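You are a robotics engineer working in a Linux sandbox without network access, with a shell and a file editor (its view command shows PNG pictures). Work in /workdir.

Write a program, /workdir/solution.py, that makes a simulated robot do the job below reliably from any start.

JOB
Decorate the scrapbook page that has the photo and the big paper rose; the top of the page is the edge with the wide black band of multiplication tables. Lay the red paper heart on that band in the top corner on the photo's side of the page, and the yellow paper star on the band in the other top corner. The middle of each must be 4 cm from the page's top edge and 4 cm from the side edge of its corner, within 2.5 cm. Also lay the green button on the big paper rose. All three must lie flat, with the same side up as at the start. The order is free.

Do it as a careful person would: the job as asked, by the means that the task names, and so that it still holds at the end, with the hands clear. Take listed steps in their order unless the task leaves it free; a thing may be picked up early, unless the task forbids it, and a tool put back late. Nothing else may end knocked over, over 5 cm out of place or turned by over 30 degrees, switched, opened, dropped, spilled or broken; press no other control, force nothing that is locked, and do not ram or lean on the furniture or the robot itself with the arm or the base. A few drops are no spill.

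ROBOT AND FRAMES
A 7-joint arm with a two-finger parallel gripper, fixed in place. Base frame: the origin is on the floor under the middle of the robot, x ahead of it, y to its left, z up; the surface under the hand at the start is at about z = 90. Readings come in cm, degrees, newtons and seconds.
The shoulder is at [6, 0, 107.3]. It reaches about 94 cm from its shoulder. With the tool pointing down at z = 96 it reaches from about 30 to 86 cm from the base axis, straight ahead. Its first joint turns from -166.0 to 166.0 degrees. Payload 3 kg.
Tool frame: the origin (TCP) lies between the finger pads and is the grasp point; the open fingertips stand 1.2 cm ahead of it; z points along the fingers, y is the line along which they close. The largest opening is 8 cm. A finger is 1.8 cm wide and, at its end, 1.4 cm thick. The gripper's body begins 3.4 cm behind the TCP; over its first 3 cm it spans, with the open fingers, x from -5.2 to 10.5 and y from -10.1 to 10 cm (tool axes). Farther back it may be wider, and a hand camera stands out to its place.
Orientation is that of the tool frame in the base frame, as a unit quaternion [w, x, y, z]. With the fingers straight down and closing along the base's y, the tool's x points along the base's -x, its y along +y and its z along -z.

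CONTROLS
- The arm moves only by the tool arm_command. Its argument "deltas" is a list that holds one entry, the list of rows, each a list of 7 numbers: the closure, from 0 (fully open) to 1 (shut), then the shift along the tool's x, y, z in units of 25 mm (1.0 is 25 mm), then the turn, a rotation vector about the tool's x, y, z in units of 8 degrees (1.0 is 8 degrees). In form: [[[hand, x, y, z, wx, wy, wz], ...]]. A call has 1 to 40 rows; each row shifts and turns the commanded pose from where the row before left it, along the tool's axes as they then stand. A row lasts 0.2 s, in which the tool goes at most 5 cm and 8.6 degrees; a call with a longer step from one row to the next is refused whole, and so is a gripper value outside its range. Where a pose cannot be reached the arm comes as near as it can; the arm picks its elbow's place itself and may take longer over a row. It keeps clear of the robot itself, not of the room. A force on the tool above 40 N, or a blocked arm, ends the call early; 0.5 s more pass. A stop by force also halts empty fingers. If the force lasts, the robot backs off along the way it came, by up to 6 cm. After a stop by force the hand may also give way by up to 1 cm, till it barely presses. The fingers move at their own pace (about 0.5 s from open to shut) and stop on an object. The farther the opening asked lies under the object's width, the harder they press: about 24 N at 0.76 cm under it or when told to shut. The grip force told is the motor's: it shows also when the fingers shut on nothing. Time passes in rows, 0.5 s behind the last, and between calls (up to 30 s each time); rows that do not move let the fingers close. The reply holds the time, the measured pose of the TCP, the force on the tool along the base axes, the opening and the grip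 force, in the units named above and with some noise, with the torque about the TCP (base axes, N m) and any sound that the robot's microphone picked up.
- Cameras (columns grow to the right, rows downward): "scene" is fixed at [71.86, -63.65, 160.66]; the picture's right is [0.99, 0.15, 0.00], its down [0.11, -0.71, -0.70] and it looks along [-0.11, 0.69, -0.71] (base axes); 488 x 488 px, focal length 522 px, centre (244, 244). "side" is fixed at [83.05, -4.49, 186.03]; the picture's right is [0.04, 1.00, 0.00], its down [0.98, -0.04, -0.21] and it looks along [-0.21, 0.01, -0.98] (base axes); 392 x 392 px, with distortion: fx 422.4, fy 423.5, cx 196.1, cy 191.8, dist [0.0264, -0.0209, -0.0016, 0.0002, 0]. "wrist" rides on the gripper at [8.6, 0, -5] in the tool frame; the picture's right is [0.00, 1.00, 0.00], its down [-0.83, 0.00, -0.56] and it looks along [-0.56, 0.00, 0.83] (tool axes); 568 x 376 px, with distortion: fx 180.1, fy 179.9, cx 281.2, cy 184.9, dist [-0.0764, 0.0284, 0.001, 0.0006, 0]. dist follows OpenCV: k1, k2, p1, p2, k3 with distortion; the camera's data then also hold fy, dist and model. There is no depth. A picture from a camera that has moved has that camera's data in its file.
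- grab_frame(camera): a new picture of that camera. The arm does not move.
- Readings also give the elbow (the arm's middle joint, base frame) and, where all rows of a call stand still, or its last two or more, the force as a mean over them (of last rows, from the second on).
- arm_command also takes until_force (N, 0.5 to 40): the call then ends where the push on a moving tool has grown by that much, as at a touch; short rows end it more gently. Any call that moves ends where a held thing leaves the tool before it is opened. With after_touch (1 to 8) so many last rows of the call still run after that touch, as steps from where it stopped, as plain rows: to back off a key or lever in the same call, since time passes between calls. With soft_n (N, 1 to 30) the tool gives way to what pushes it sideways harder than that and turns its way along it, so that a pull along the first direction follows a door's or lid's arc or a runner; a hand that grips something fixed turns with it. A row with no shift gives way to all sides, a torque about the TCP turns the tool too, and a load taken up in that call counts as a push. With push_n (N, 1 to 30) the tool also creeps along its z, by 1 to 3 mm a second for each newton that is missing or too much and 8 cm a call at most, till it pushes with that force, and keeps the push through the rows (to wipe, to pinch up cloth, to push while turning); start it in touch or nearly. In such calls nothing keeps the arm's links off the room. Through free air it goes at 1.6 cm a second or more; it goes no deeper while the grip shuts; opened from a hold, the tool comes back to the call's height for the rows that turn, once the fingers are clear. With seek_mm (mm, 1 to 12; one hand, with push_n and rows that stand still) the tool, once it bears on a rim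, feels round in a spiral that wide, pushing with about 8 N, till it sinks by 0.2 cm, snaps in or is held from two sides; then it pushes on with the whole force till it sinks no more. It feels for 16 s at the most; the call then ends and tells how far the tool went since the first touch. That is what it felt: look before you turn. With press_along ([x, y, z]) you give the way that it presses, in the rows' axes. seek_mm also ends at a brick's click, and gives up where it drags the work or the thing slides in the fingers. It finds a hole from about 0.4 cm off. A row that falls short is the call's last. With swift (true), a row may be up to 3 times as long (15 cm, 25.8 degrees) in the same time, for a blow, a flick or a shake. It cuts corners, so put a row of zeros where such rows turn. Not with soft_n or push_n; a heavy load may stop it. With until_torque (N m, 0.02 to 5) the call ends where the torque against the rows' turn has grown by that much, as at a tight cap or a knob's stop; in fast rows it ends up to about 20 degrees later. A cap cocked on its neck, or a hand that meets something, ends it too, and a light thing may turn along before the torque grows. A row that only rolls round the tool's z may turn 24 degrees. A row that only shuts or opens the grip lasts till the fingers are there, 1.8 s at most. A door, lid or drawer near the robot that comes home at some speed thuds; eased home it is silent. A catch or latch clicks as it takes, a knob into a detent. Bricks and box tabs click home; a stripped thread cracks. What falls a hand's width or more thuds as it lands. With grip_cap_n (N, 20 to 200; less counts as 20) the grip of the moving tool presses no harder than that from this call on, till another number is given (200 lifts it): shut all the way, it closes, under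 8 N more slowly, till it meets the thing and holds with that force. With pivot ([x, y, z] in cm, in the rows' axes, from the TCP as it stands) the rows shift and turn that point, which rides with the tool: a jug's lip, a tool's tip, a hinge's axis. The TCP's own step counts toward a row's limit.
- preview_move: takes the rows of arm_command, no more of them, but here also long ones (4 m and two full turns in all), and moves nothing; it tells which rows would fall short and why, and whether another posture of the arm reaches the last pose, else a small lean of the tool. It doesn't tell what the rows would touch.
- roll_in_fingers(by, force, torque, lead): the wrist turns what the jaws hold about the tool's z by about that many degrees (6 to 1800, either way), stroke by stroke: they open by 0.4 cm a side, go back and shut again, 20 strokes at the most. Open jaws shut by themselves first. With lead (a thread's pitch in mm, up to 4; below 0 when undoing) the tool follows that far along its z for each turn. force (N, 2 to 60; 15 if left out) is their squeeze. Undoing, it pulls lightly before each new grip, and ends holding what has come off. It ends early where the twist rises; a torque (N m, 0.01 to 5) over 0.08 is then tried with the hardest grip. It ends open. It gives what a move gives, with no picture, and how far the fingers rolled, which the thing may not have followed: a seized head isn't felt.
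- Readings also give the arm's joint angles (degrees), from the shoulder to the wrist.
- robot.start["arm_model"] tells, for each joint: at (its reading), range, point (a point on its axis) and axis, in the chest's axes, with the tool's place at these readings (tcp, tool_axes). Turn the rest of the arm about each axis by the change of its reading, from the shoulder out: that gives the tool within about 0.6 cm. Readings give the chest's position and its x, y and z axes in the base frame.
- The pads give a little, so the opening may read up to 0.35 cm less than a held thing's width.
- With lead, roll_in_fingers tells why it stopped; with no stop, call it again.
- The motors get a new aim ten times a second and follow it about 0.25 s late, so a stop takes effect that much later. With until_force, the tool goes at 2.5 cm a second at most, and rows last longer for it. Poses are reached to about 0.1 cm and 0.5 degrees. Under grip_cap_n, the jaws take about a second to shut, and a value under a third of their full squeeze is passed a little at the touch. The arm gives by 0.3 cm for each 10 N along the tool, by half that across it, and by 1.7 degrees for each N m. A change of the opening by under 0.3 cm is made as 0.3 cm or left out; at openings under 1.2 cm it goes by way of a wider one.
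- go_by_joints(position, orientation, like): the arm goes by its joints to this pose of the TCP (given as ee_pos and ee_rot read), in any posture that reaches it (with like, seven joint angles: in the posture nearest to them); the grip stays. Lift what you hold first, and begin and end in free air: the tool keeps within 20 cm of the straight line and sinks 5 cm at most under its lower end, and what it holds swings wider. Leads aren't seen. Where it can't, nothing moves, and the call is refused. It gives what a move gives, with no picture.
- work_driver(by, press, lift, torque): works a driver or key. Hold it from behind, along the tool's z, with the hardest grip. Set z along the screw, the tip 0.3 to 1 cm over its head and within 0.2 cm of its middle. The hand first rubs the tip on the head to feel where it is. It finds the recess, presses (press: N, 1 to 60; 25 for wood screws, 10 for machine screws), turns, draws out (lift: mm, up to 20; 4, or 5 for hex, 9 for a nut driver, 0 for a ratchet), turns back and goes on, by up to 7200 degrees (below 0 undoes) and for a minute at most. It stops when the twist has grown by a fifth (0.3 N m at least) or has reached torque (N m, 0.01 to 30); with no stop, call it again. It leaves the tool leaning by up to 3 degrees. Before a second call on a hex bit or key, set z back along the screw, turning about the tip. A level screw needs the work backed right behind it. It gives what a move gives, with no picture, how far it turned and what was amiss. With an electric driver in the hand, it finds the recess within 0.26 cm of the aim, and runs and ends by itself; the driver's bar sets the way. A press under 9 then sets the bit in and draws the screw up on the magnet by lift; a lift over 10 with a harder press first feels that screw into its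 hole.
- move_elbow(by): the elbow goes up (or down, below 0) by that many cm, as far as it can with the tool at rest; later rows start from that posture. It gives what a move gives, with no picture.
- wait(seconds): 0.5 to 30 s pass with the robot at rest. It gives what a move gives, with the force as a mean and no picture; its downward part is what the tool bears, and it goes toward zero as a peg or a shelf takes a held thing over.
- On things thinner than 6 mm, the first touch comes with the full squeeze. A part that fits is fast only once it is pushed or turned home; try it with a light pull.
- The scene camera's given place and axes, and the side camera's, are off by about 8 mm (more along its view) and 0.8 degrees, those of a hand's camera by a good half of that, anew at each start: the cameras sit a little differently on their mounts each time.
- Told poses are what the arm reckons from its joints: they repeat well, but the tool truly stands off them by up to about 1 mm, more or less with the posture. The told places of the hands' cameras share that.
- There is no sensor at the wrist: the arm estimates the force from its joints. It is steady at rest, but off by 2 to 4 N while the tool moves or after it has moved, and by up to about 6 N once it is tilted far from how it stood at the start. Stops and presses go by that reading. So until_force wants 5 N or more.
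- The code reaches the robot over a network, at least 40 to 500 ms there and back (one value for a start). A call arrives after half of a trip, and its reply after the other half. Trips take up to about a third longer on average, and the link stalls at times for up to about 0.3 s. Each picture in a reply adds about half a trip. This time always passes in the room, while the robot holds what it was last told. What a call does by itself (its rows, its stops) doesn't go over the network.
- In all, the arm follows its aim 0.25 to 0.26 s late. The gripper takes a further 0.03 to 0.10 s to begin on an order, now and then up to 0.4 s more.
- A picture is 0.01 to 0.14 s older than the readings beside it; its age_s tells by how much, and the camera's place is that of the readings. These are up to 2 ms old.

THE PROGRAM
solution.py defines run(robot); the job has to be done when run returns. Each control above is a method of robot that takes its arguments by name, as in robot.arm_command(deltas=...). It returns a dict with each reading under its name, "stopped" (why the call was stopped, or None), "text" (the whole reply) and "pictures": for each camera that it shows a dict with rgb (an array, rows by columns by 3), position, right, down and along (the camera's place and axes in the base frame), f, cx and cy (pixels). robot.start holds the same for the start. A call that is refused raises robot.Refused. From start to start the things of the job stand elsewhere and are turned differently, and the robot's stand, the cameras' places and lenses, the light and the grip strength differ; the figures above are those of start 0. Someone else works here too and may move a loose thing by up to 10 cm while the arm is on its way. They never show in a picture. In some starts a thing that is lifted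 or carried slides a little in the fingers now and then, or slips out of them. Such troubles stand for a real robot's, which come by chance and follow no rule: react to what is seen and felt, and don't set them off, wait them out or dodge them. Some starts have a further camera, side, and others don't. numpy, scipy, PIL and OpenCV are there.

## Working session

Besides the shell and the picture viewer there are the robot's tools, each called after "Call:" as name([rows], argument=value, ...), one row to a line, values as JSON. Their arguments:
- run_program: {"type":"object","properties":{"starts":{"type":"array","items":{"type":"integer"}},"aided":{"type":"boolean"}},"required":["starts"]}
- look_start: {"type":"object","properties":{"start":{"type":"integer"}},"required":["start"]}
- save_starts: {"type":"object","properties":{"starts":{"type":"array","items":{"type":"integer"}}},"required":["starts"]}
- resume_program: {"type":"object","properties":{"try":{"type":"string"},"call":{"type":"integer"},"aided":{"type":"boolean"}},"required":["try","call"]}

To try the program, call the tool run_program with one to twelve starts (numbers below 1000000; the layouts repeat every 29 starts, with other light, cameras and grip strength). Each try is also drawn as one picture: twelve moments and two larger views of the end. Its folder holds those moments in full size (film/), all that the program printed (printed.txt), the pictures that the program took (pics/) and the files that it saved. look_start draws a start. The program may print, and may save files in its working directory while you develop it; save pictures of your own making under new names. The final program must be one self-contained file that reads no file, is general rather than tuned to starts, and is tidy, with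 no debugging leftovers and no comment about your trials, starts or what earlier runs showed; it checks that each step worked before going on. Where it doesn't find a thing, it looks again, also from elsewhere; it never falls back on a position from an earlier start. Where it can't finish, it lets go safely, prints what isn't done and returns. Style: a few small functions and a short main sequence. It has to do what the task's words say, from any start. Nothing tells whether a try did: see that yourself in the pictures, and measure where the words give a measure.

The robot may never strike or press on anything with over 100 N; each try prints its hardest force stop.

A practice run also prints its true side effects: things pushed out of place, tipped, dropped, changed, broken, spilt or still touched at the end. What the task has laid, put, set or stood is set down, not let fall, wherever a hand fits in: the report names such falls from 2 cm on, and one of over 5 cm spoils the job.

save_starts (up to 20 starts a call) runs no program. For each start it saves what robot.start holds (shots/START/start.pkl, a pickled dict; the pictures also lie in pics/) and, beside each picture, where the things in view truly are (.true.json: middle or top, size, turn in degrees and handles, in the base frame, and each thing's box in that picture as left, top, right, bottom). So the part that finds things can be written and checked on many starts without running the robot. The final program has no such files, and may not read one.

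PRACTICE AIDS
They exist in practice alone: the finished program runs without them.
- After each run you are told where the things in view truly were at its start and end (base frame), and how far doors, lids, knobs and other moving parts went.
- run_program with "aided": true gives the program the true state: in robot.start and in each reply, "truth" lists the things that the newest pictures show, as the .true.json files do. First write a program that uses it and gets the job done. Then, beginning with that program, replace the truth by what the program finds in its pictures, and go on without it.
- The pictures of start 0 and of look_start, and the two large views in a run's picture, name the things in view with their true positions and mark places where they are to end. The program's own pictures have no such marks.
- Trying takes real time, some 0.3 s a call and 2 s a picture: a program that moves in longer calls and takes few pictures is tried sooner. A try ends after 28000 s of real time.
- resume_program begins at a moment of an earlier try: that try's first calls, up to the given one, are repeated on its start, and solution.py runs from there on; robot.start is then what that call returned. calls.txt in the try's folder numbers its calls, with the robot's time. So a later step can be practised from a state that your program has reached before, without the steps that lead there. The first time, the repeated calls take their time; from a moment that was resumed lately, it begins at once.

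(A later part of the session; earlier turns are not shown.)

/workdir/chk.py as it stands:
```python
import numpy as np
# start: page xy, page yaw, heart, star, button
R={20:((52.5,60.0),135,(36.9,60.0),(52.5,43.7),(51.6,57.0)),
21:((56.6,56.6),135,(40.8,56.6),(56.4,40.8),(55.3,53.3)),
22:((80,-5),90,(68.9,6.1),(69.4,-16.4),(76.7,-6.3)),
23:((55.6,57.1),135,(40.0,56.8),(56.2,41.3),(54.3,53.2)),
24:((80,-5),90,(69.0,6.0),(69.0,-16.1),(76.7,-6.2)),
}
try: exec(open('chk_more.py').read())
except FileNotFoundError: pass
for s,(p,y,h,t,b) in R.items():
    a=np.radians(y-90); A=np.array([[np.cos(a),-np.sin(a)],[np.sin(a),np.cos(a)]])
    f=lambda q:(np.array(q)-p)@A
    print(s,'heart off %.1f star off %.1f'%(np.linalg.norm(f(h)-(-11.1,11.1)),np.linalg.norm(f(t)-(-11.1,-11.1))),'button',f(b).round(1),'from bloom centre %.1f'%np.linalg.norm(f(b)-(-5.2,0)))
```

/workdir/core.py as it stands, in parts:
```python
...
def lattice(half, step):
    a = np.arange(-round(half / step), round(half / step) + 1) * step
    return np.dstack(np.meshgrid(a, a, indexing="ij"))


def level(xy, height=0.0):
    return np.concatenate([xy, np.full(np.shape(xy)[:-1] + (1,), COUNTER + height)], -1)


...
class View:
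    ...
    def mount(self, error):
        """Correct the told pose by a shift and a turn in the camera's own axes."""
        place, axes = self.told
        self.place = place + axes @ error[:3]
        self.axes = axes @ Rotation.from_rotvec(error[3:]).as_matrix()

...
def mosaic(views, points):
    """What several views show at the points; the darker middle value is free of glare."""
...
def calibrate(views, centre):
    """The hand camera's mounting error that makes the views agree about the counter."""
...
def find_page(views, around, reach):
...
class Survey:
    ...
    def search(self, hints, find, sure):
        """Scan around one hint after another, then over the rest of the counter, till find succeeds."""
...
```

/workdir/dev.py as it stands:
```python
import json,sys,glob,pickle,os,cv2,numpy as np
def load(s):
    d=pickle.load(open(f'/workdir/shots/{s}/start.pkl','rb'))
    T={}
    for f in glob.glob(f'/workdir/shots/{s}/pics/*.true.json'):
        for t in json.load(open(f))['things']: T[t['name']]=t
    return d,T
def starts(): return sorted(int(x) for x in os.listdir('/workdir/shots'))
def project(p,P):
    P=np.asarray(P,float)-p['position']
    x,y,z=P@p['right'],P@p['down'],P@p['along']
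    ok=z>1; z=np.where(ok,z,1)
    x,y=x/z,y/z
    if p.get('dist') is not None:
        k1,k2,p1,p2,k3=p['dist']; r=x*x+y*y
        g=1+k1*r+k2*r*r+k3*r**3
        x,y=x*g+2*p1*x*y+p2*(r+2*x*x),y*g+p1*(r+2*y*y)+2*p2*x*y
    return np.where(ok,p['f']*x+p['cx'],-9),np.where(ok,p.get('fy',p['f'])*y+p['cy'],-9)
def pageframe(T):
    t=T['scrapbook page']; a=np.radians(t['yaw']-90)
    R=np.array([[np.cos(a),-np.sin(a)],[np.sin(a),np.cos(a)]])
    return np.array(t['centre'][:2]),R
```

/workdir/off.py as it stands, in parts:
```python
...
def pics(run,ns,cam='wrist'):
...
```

Call:
run_program(starts=[25,26,27,28,1000])

```text
start 25: the program ran to its end; ended at 277 s after 255 calls; force stops 0; side effects: none; picture: runs/023_start25/film.png
truly, at the start (base frame, cm): paper heart middle [22.4, 50.3, 90.1], turned -117.0 degrees; scrapbook page middle [49.5, 56.6, 90.0], turned 135.0 degrees; paper star middle [32.1, 37.3, 90.1], turned 66.0 degrees; button middle [31.0, 67.0, 90.1], turned -108.0 degrees; paper rose middle [50.3, 54.3, 90.3], turned 135.0 degrees; tags drawer middle [16.3, 34.5, 97.0], slid to 0.0 (shut 0.0, open 7.5); gems drawer middle [21.9, 29.0, 97.0], slid to 0.0 (shut 0.0, open 7.5); trim chest middle [21.4, 28.5, 95.2], turned 135.0 degrees; scraps drawer middle [16.3, 34.5, 92.0], slid to 0.0 (shut 0.0, open 7.5); spares drawer middle [21.9, 29.0, 92.0], slid to 0.0 (shut 0.0, open 7.5); buttons drawer middle [27.5, 23.4, 97.0], slid to 0.0 (shut 0.0, open 7.5); hole punch lever middle [5.3, 47.8, 95.8], turned to -0.0 degrees (shut 0.0, open 16.0); tiny paper scrap middle [18.5, 54.7, 90.0], turned 135.0 degrees; studs drawer middle [27.5, 23.4, 92.0], slid to 0.0 (shut 0.0, open 7.5); hole punch middle [4.6, 47.0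, 91.9], turned 140.0 degrees; checked paper scrap middle [20.6, 60.1, 90.2], turned 135.0 degrees
truly, at the end (base frame, cm): paper heart middle [33.8, 56.5, 90.2], turned -119.0 degrees; scrapbook page middle [49.5, 56.5, 90.0], turned 135.0 degrees; paper star middle [49.6, 41.0, 90.2], turned 6.0 degrees; button middle [48.1, 53.3, 90.7], turned -109.0 degrees; paper rose middle [50.3, 54.3, 90.4], turned 135.0 degrees; park photo middle [49.9, 62.9, 90.1], turned 135.0 degrees; clear cap middle [18.1, 73.0, 100.2], turned 83.0 degrees; pearl mist pump middle [18.1, 73.0, 100.3], slid to -0.0 (shut 0.0, open 0.5); curved paper scrap middle [22.5, 62.1, 90.2], turned 135.0 degrees; checked paper scrap middle [20.6, 60.1, 90.2], turned 135.0 degrees; border punch lever middle [24.6, 78.3, 93.5], turned to -0.0 degrees (shut 0.0, open 14.0); pearl mist bottle middle [18.1, 73.0, 94.6], turned 83.0 degrees; tiny paper scrap middle [18.5, 54.7, 90.0], turned 135.0 degrees; border punch middle [24.8, 78.1, 91.2], turned 125.0 degrees; ink blending tool middle [34.7, 85.7, 95.6], turned 121.0 degrees; large paper scrap middle [16.5, 62.9, 90.2], turned 135.0 degrees
truly, parts that move: tags drawer slides from 0 (shut) to 75 (open) mm: 0 at the start, 0 to 0 on the way, 0 at the end; gems drawer slides from 0 (shut) to 75 (open) mm: 0 at the start, 0 to 0 on the way, 0 at the end; scraps drawer slides from 0 (shut) to 75 (open) mm: 0 at the start, 0 to 0 on the way, 0 at the end; spares drawer slides from 0 (shut) to 75 (open) mm: 0 at the start, 0 to 0 on the way, 0 at the end; buttons drawer slides from 0 (shut) to 75 (open) mm: 0 at the start, 0 to 0 on the way, 0 at the end; hole punch lever turns from 0 (shut) to 16 (open) degrees: -0 at the start, -0 to -0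 on the way, -0 at the end; studs drawer slides from 0 (shut) to 75 (open) mm: 0 at the start, 0 to 0 on the way, 0 at the end; pearl mist pump slides from 0 (shut) to 5 (open) mm: -0 at the start, -0 to -0 on the way, -0 at the end
The heart, the star and the button lie in their places.

start 26: the program ran to its end; ended at 442 s after 314 calls; force stops 0; side effects: none; picture: runs/023_start26/film.png
truly, at the start (base frame, cm): paper heart middle [31.1, 48.9, 90.1], turned -66.0 degrees; scrapbook page middle [53.0, 53.0, 90.0], turned 135.0 degrees; paper star middle [37.0, 44.2, 90.1], turned -146.0 degrees; button middle [26.4, 37.5, 90.1], turned -1.0 degrees; paper rose middle [53.8, 50.7, 90.3], turned 135.0 degrees; buttons drawer middle [31.0, 19.9, 97.0], slid to 0.0 (shut 0.0, open 7.5); gems drawer middle [25.4, 25.4, 97.0], slid to 0.0 (shut 0.0, open 7.5); trim chest middle [25.0, 25.0, 95.2], turned 135.0 degrees; studs drawer middle [31.0, 19.9, 92.0], slid to 0.0 (shut 0.0, open 7.5); tags drawer middle [19.9, 31.0, 97.0], slid to 0.0 (shut 0.0, open 7.5); spares drawer middle [25.4, 25.4, 92.0], slid to 0.0 (shut 0.0, open 7.5); tape runner middle [48.9, 23.1, 90.8], turned 57.0 degrees; scraps drawer middle [19.9, 31.0, 92.0], slid to 0.0 (shut 0.0, open 7.5); tiny paper scrap middle [22.0, 51.1, 90.0], turned 135.0 degrees; script paper middle [61.8, 17.3, 92.3], its own corners [[68.4, 14.1, 92.4], [62.6, 24.6, 92.5], [55.2, 20.5, 92.1], [61.0, 10.1, 91.6]], 100% lying open; checked paper scrap middle [24.1, 56.5, 90.2], turned 135.0 degrees
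truly, at the end (base frame, cm): paper heart middle [37.5, 53.2, 90.2], turned -57.0 degrees; scrapbook page middle [53.0, 53.0, 90.0], turned 135.0 degrees; paper star middle [53.1, 37.3, 90.2], turned -145.0 degrees; button middle [51.7, 49.8, 90.7], turned -1.0 degrees; paper rose middle [53.8, 50.7, 90.4], turned 135.0 degrees; park photo middle [53.5, 59.3, 90.1], turned 135.0 degrees; clear cap middle [21.6, 69.4, 100.2], turned 83.0 degrees; pearl mist pump middle [21.6, 69.4, 100.3], slid to -0.0 (shut 0.0, open 0.5); curved paper scrap middle [26.0, 58.5, 90.2], turned 135.0 degrees; border punch lever middle [28.2, 74.8, 93.5], turned to -0.0 degrees (shut 0.0, open 14.0); checked paper scrap middle [24.1, 56.5, 90.2], turned 135.0 degrees; pearl mist bottle middle [21.6, 69.4, 94.6], turned 83.0 degrees; ink blending tool middle [38.3, 82.1, 95.6], turned 121.0 degrees; border punch middle [28.3, 74.6, 91.2], turned 125.0 degrees; tiny paper scrap middle [22.0, 51.1, 90.0], turned 135.0 degrees; large paper scrap middle [20.1, 59.4, 90.2], turned 135.0 degrees
truly, parts that move: buttons drawer slides from 0 (shut) to 75 (open) mm: 0 at the start, 0 to 0 on the way, 0 at the end; gems drawer slides from 0 (shut) to 75 (open) mm: 0 at the start, 0 to 0 on the way, 0 at the end; studs drawer slides from 0 (shut) to 75 (open) mm: 0 at the start, 0 to 0 on the way, 0 at the end; tags drawer slides from 0 (shut) to 75 (open) mm: 0 at the start, 0 to 0 on the way, 0 at the end; spares drawer slides from 0 (shut) to 75 (open) mm: 0 at the start, 0 to 0 on the way, 0 at the end; scraps drawer slides from 0 (shut) to 75 (open) mm: 0 at the start, 0 to 0 on the way, 0 at the end; pearl mist pump slides from 0 (shut) to 5 (open) mm: -0 at the start, -0 to -0 on the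 way, -0 at the end; border punch lever turns from 0 (shut) to 14 (open) degrees: -0 at the start, -0 to -0 on the way, -0 at the end
Moving the heart: it isn't seen where it lay.
The heart, the star and the button lie in their places.

start 27: the program ran to its end; ended at 264 s after 212 calls; force stops 0; side effects: none; picture: runs/023_start27/film.png
truly, at the start (base frame, cm): paper heart middle [45.6, 41.1, 90.1], turned -117.0 degrees; scrapbook page middle [56.6, 56.6, 90.0], turned 135.0 degrees; paper star middle [29.6, 46.3, 90.1], turned -33.0 degrees; button middle [35.1, 45.5, 90.1], turned -27.0 degrees; paper rose middle [57.3, 54.3, 90.3], turned 135.0 degrees; hole punch lever middle [12.3, 47.8, 95.8], turned to -0.0 degrees (shut 0.0, open 16.0); tags drawer middle [23.4, 34.5, 97.0], slid to 0.0 (shut 0.0, open 7.5); hole punch middle [11.7, 47.0, 91.9], turned 140.0 degrees; scraps drawer middle [23.4, 34.5, 92.0], slid to 0.0 (shut 0.0, open 7.5); gems drawer middle [29.0, 29.0, 97.0], slid to 0.0 (shut 0.0, open 7.5); trim chest middle [28.5, 28.5, 95.2], turned 135.0 degrees; spares drawer middle [29.0, 29.0, 92.0], slid to 0.0 (shut 0.0, open 7.5); water glass middle [0.0, 56.6, 94.6], turned 135.0 degrees; buttons drawer middle [34.5, 23.4, 97.0], slid to 0.0 (shut 0.0, open 7.5); tiny paper scrap middle [25.6, 54.7, 90.0], turned 135.0 degrees; studs drawer middle [34.5, 23.4, 92.0], slid to 0.0 (shut 0.0, open 7.5)
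truly, at the end (base frame, cm): paper heart middle [41.0, 56.5, 90.2], turned -115.0 degrees; scrapbook page middle [56.3, 56.5, 90.0], turned 135.0 degrees; paper star middle [56.8, 41.1, 90.2], turned -49.0 degrees; button middle [55.0, 53.4, 90.7], turned -27.0 degrees; paper rose middle [57.1, 54.2, 90.4], turned 135.0 degrees; park photo middle [56.7, 62.8, 90.1], turned 135.0 degrees; clear cap middle [25.2, 73.0, 100.2], turned 83.0 degrees; pearl mist pump middle [25.2, 73.0, 100.3], slid to -0.0 (shut 0.0, open 0.5); curved paper scrap middle [29.6, 62.1, 90.2], turned 135.0 degrees; border punch lever middle [31.7, 78.3, 93.5], turned to -0.0 degrees (shut 0.0, open 14.0); checked paper scrap middle [27.6, 60.1, 90.2], turned 135.0 degrees; pearl mist bottle middle [25.2, 73.0, 94.6], turned 83.0 degrees; ink blending tool middle [41.8, 85.7, 95.6], turned 121.0 degrees; border punch middle [31.8, 78.1, 91.2], turned 125.0 degrees; tiny paper scrap middle [25.6, 54.7, 90.0], turned 135.0 degrees; large paper scrap middle [23.6, 62.9, 90.2], turned 135.0 degrees
truly, parts that move: hole punch lever turns from 0 (shut) to 16 (open) degrees: -0 at the start, -0 to -0 on the way, -0 at the end; tags drawer slides from 0 (shut) to 75 (open) mm: 0 at the start, 0 to 0 on the way, 0 at the end; scraps drawer slides from 0 (shut) to 75 (open) mm: 0 at the start, 0 to 0 on the way, 0 at the end; gems drawer slides from 0 (shut) to 75 (open) mm: 0 at the start, 0 to 0 on the way, 0 at the end; spares drawer slides from 0 (shut) to 75 (open) mm: 0 at the start, 0 to 0 on the way, 0 at the end; buttons drawer slides from 0 (shut) to 75 (open) mm: 0 at the start, 0 to 0 on the way, 0 at the end; studs drawer slides from 0 (shut) to 75 (open) mm: 0 at the start, 0 to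 0 on the way, 0 at the end; pearl mist pump slides from 0 (shut) to 5 (open) mm: -0 at the start, -0 to -0 on the way, -0 at the end
The heart, the star and the button lie in their places.

start 28: the program ran to its end; ended at 465 s after 313 calls; force stops 0; side effects: none; picture: runs/023_start28/film.png
truly, at the start (base frame, cm): paper heart middle [55.3, -7.7, 90.1], turned -110.0 degrees; scrapbook page middle [75.0, -5.0, 90.0], turned 90.0 degrees; paper star middle [55.8, 7.4, 90.1], turned -75.0 degrees; button middle [57.3, -16.0, 90.1], turned -165.0 degrees; paper rose middle [73.9, -7.1, 90.3], turned 90.0 degrees; tags drawer middle [36.1, 2.9, 97.0], slid to 0.0 (shut 0.0, open 7.5); gems drawer middle [36.1, -5.0, 97.0], slid to 0.0 (shut 0.0, open 7.5); tiny paper scrap middle [51.7, 15.6, 90.0], turned 90.0 degrees; trim chest middle [35.4, -5.0, 95.2], turned 90.0 degrees; scraps drawer middle [36.1, 2.9, 92.0], slid to 0.0 (shut 0.0, open 7.5); checked paper scrap middle [57.0, 18.0, 90.2], turned 90.0 degrees; buttons drawer middle [36.0, -12.8, 97.0], slid to 0.0 (shut 0.0, open 7.5); spares drawer middle [36.1, -5.0, 92.0], slid to 0.0 (shut 0.0, open 7.5); curved paper scrap middle [59.8, 18.0, 90.2], turned 90.0 degrees; hole punch lever middle [37.5, 20.1, 95.8], turned to -0.0 degrees (shut 0.0, open 16.0); large paper scrap middle [56.2, 22.8, 90.2], turned 90.0 degrees
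truly, at the end (base frame, cm): paper heart middle [63.7, 6.3, 90.2], turned -115.0 degrees; scrapbook page middle [74.8, -4.8, 90.0], turned 89.0 degrees; paper star middle [63.5, -16.0, 90.2], turned -66.0 degrees; button middle [71.6, -6.2, 90.7], turned -165.0 degrees; paper rose middle [73.7, -7.0, 90.4], turned 89.0 degrees; park photo middle [79.6, -0.7, 90.1], turned 89.0 degrees; clear cap middle [64.4, 28.8, 100.2], turned 38.0 degrees; ink blending tool middle [85.1, 26.1, 95.6], turned 76.0 degrees; border punch lever middle [72.8, 28.0, 93.5], turned to -0.0 degrees (shut 0.0, open 14.0); brown ink pad middle [85.8, 25.8, 91.0], turned 78.0 degrees; curved paper scrap middle [59.8, 18.0, 90.2], turned 90.0 degrees; border punch middle [72.8, 27.8, 91.2], turned 80.0 degrees; lid of the brown ink pad middle [85.8, 25.8, 90.6], turned 78.0 degrees; pearl mist bottle middle [64.4, 28.8, 94.6], turned 38.0 degrees; checked paper scrap middle [57.0, 18.0, 90.2], turned 90.0 degrees; large paper scrap middle [56.2, 22.8, 90.2], turned 90.0 degrees
truly, parts that move: tags drawer slides from 0 (shut) to 75 (open) mm: 0 at the start, 0 to 0 on the way, 0 at the end; gems drawer slides from 0 (shut) to 75 (open) mm: 0 at the start, 0 to 0 on the way, 0 at the end; scraps drawer slides from 0 (shut) to 75 (open) mm: 0 at the start, 0 to 0 on the way, 0 at the end; buttons drawer slides from 0 (shut) to 75 (open) mm: 0 at the start, 0 to 0 on the way, 0 at the end; spares drawer slides from 0 (shut) to 75 (open) mm: 0 at the start, 0 to 0 on the way, 0 at the end; hole punch lever turns from 0 (shut) to 16 (open) degrees: -0 at the start, -0 to -0 on the way, -0 at the end; studs drawer slides from 0 (shut) to 75 (open) mm: 0 at the start, 0 to 0 on the way, 0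 at the end; border punch lever turns from 0 (shut) to 14 (open) degrees: -0 at the start, -0 to -0 on the way, -0 at the end
Moving the star: the jaws missed it.
The heart, the star and the button lie in their places.

start 1000: the program ran to its end; ended at 394 s after 353 calls; force stops 0; side effects: none; picture: runs/023_start1000/film.png
truly, at the start (base frame, cm): paper heart middle [37.0, -34.4, 90.1], turned 52.0 degrees; scrapbook page middle [49.5, -56.6, 90.0], turned 45.0 degrees; paper star middle [24.8, -45.2, 90.1], turned -165.0 degrees; button middle [41.6, -34.6, 90.1], turned 134.0 degrees; paper rose middle [47.2, -57.3, 90.3], turned 45.0 degrees; hole punch lever middle [40.7, -12.3, 95.8], turned to -0.0 degrees (shut 0.0, open 16.0); clear cap middle [65.9, -25.2, 100.2], turned -7.0 degrees; pearl mist pump middle [65.9, -25.2, 100.3], slid to -0.0 (shut 0.0, open 0.5); water glass middle [49.5, 0.0, 94.6], turned 45.0 degrees; glue cap middle [73.3, -20.0, 101.0], turned 45.0 degrees; hole punch middle [40.0, -11.7, 91.9], turned 50.0 degrees; lid of the black ink pad middle [63.0, -9.6, 91.3], turned 173.0 degrees; large paper scrap middle [55.8, -23.6, 90.2], turned 45.0 degrees; red checked paper scrap middle [59.8, -20.1, 90.2], turned 45.0 degrees; pearl mist bottle middle [65.9, -25.2, 94.6], turned -7.0 degrees; tiny paper scrap middle [47.6, -25.6, 90.0], turned 45.0 degrees
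truly, at the end (base frame, cm): paper heart middle [49.7, -40.6, 90.2], turned 44.0 degrees; scrapbook page middle [49.4, -56.2, 90.0], turned 45.0 degrees; paper star middle [33.6, -56.4, 90.2], turned -165.0 degrees; button middle [46.1, -55.2, 90.7], turned 142.0 degrees; paper rose middle [47.1, -56.9, 90.4], turned 45.0 degrees; park photo middle [55.7, -56.6, 90.1], turned 45.0 degrees; clear cap middle [65.9, -25.2, 100.2], turned -7.0 degrees; pearl mist pump middle [65.9, -25.2, 100.3], slid to -0.0 (shut 0.0, open 0.5); ink blending tool middle [78.6, -41.8, 95.6], turned 31.0 degrees; border punch lever middle [71.2, -31.7, 93.5], turned to -0.0 degrees (shut 0.0, open 14.0); brown ink pad middle [78.9, -42.5, 91.0], turned 32.0 degrees; border punch middle [71.1, -31.9, 91.2], turned 35.0 degrees; curved paper scrap middle [55.0, -29.6, 90.2], turned 45.0 degrees; lid of the brown ink pad middle [78.9, -42.5, 90.6], turned 32.0 degrees; pearl mist bottle middle [65.9, -25.2, 94.6], turned -7.0 degrees; checked paper scrap middle [53.0, -27.6, 90.2], turned 45.0 degrees
truly, parts that move: hole punch lever turns from 0 (shut) to 16 (open) degrees: -0 at the start, -0 to -0 on the way, -0 at the end; pearl mist pump slides from 0 (shut) to 5 (open) mm: -0 at the start, -0 to -0 on the way, -0 at the end; buttons drawer slides from 0 (shut) to 75 (open) mm: 0 at the start, 0 to 0 on the way, 0 at the end; gems drawer slides from 0 (shut) to 75 (open) mm: 0 at the start, 0 to 0 on the way, 0 at the end; studs drawer slides from 0 (shut) to 75 (open) mm: 0 at the start, 0 to 0 on the way, 0 at the end; spares drawer slides from 0 (shut) to 75 (open) mm: 0 at the start, 0 to 0 on the way, 0 at the end; tags drawer slides from 0 (shut) to 75 (open) mm: 0 at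 the start, 0 to 0 on the way, 0 at the end; scraps drawer slides from 0 (shut) to 75 (open) mm: 0 at the start, 0 to 0 on the way, 0 at the end
Moving the button: it isn't seen where it lay.
Moving the button: it slipped.
The heart, the star and the button lie in their places.
```

```bash
cd /workdir && cat > chk_more.py <<'E'
R.update({25:((49.5,56.5),135,(33.8,56.5),(49.6,41.0),(48.1,53.3)),
26:((53.0,53.0),135,(37.5,53.2),(53.1,37.3),(51.7,49.8)),
27:((56.3,56.5),135,(41.0,56.5),(56.8,41.1),(55.0,53.4)),
28:((74.8,-4.8),89,(63.7,6.3),(63.5,-16.0),(71.6,-6.2)),
1000:((49.4,-56.2),45,(49.7,-40.6),(33.6,-56.4),(46.1,-55.2))})
E
python chk.py
cmp solution.py final_022.py && echo same; grep -n "open(\|pickle\|truth\|start [0-9]\|debug" solution.py; ls runs/023_start1000/film; python - <<'E'
import cv2,glob,numpy as np
ims=[]
for d in sorted(glob.glob('runs/022_start*'))+sorted(glob.glob('runs/023_start*')):
    f=sorted(glob.glob(d+'/film/*'))
    print(d,f[-1].split('/')[-1],len(f))
E
```

```text
20 heart off 0.1 star off 0.6 button [-2.8 -1.5] from bloom centre 2.9
21 heart off 0.1 star off 0.2 button [-3.3 -1.4] from bloom centre 2.4
22 heart off 0.0 star off 0.6 button [-3.3 -1.3] from bloom centre 2.3
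23 heart off 0.3 star off 0.6 button [-3.7 -1.8] from bloom centre 2.4
24 heart off 0.1 star off 0.1 button [-3.3 -1.2] from bloom centre 2.2
25 heart off 0.0 star off 0.2 button [-3.3 -1.3] from bloom centre 2.3
26 heart off 0.3 star off 0.1 button [-3.2 -1.3] from bloom centre 2.4
27 heart off 0.4 star off 0.6 button [-3.1 -1.3] from bloom centre 2.4
28 heart off 0.3 star off 0.3 button [-3.2 -1.5] from bloom centre 2.5
1000 heart off 0.3 star off 0.2 button [-3.  -1.6] from bloom centre 2.7
same
00_0s.png
01_10s.png
02_44s.png
03_72s.png
04_92s.png
05_118s.png
06_156s.png
07_190s.png
08_229s.png
09_271s.png
10_343s.png
11_394s.png
runs/022_start20 11_309s.png 12
runs/022_start21 11_310s.png 12
runs/022_start22 11_300s.png 12
runs/022_start23 11_519s.png 12
runs/022_start24 11_482s.png 12
runs/023_start1000 11_394s.png 12
runs/023_start25 11_277s.png 12
runs/023_start26 11_442s.png 12
runs/023_start27 11_264s.png 12
runs/023_start28 11_465s.png 12
```

```bash
cd /workdir && python - <<'E'
from off import *
import cv2,re
tiles=[]
for d in sorted(glob.glob('runs/022_start*'))+sorted(glob.glob('runs/023_start*')):
    run=d.split('/')[1]
    ns=sorted(int(re.search(r'(\d+)_wrist',f).group(1)) for f in glob.glob(d+'/pics/*_wrist.png'))
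    V=pics(run,ns[-9:]); first=pics(run,ns[1:10])
    c=np.mean([v.place[:2] for v in V],0)
    e=calibrate(first,np.mean([v.place[:2] for v in first],0))
    for v in V: v.mount(e)
    page=find_page(V,c,25)
    g=lattice(17,0.06); g=g[:int(len(g)*0.56)]
    im=mosaic(V,level(page.centre+g@page.axes.T,0.35)).astype('u1').copy()
    cv2.putText(im,run[9:],(250,18),0,0.6,(0,255,255),2)
    tiles.append(cv2.resize(im,None,fx=.8,fy=.8,interpolation=cv2.INTER_AREA))
tiles+=[np.zeros_like(tiles[0])]*2
cv2.imwrite('m.png',np.vstack([np.hstack(tiles[i:i+3]) for i in range(0,12,3)])[...,::-1])
E
```

```text
(no output)
```

View /workdir/m.png

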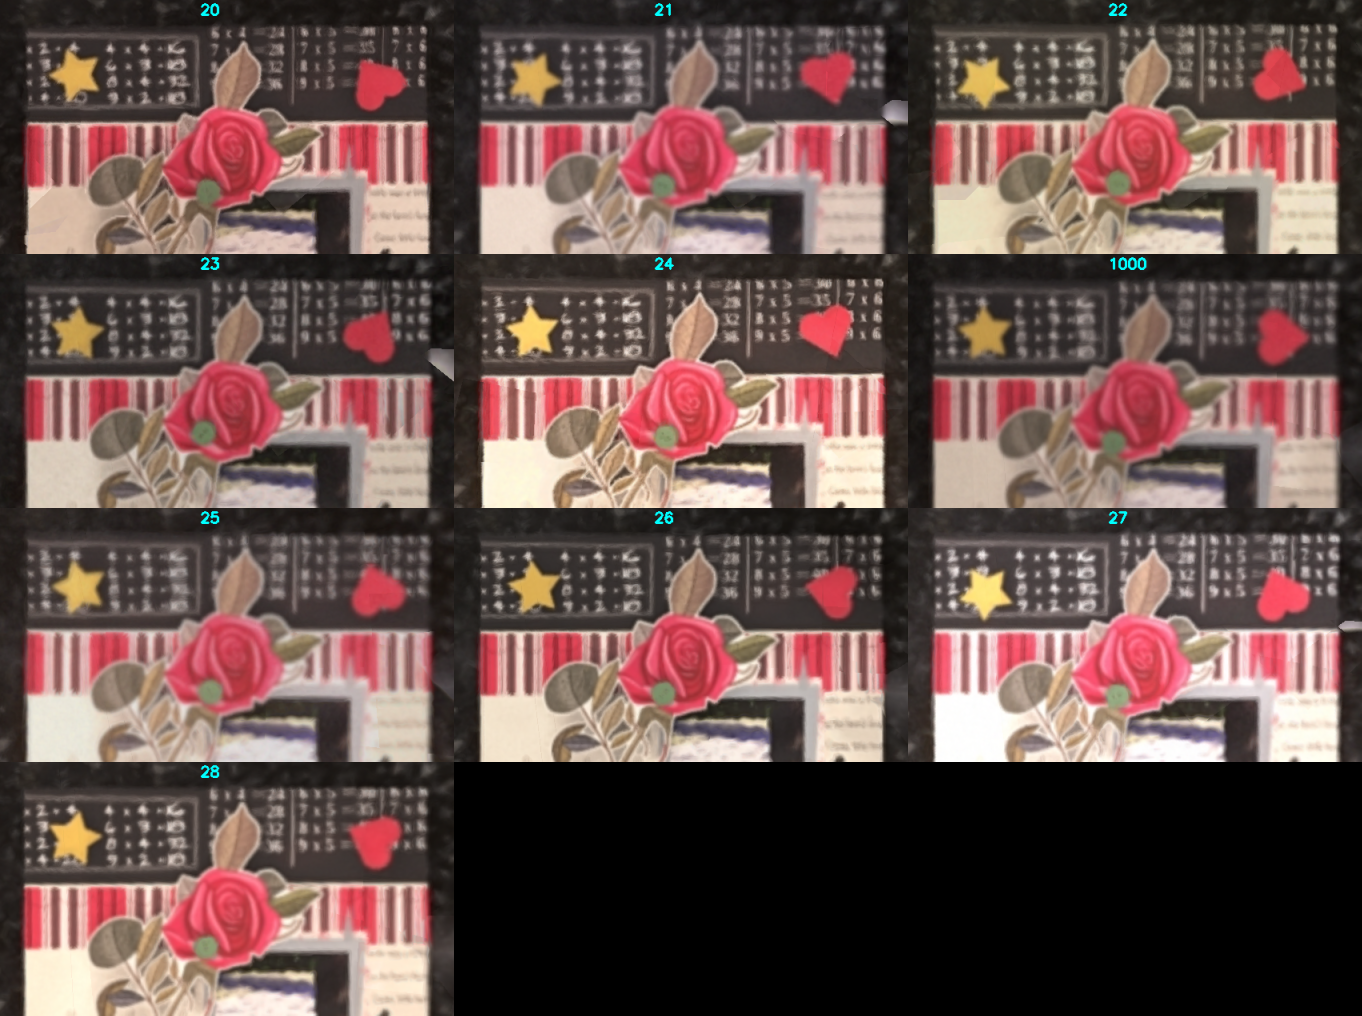

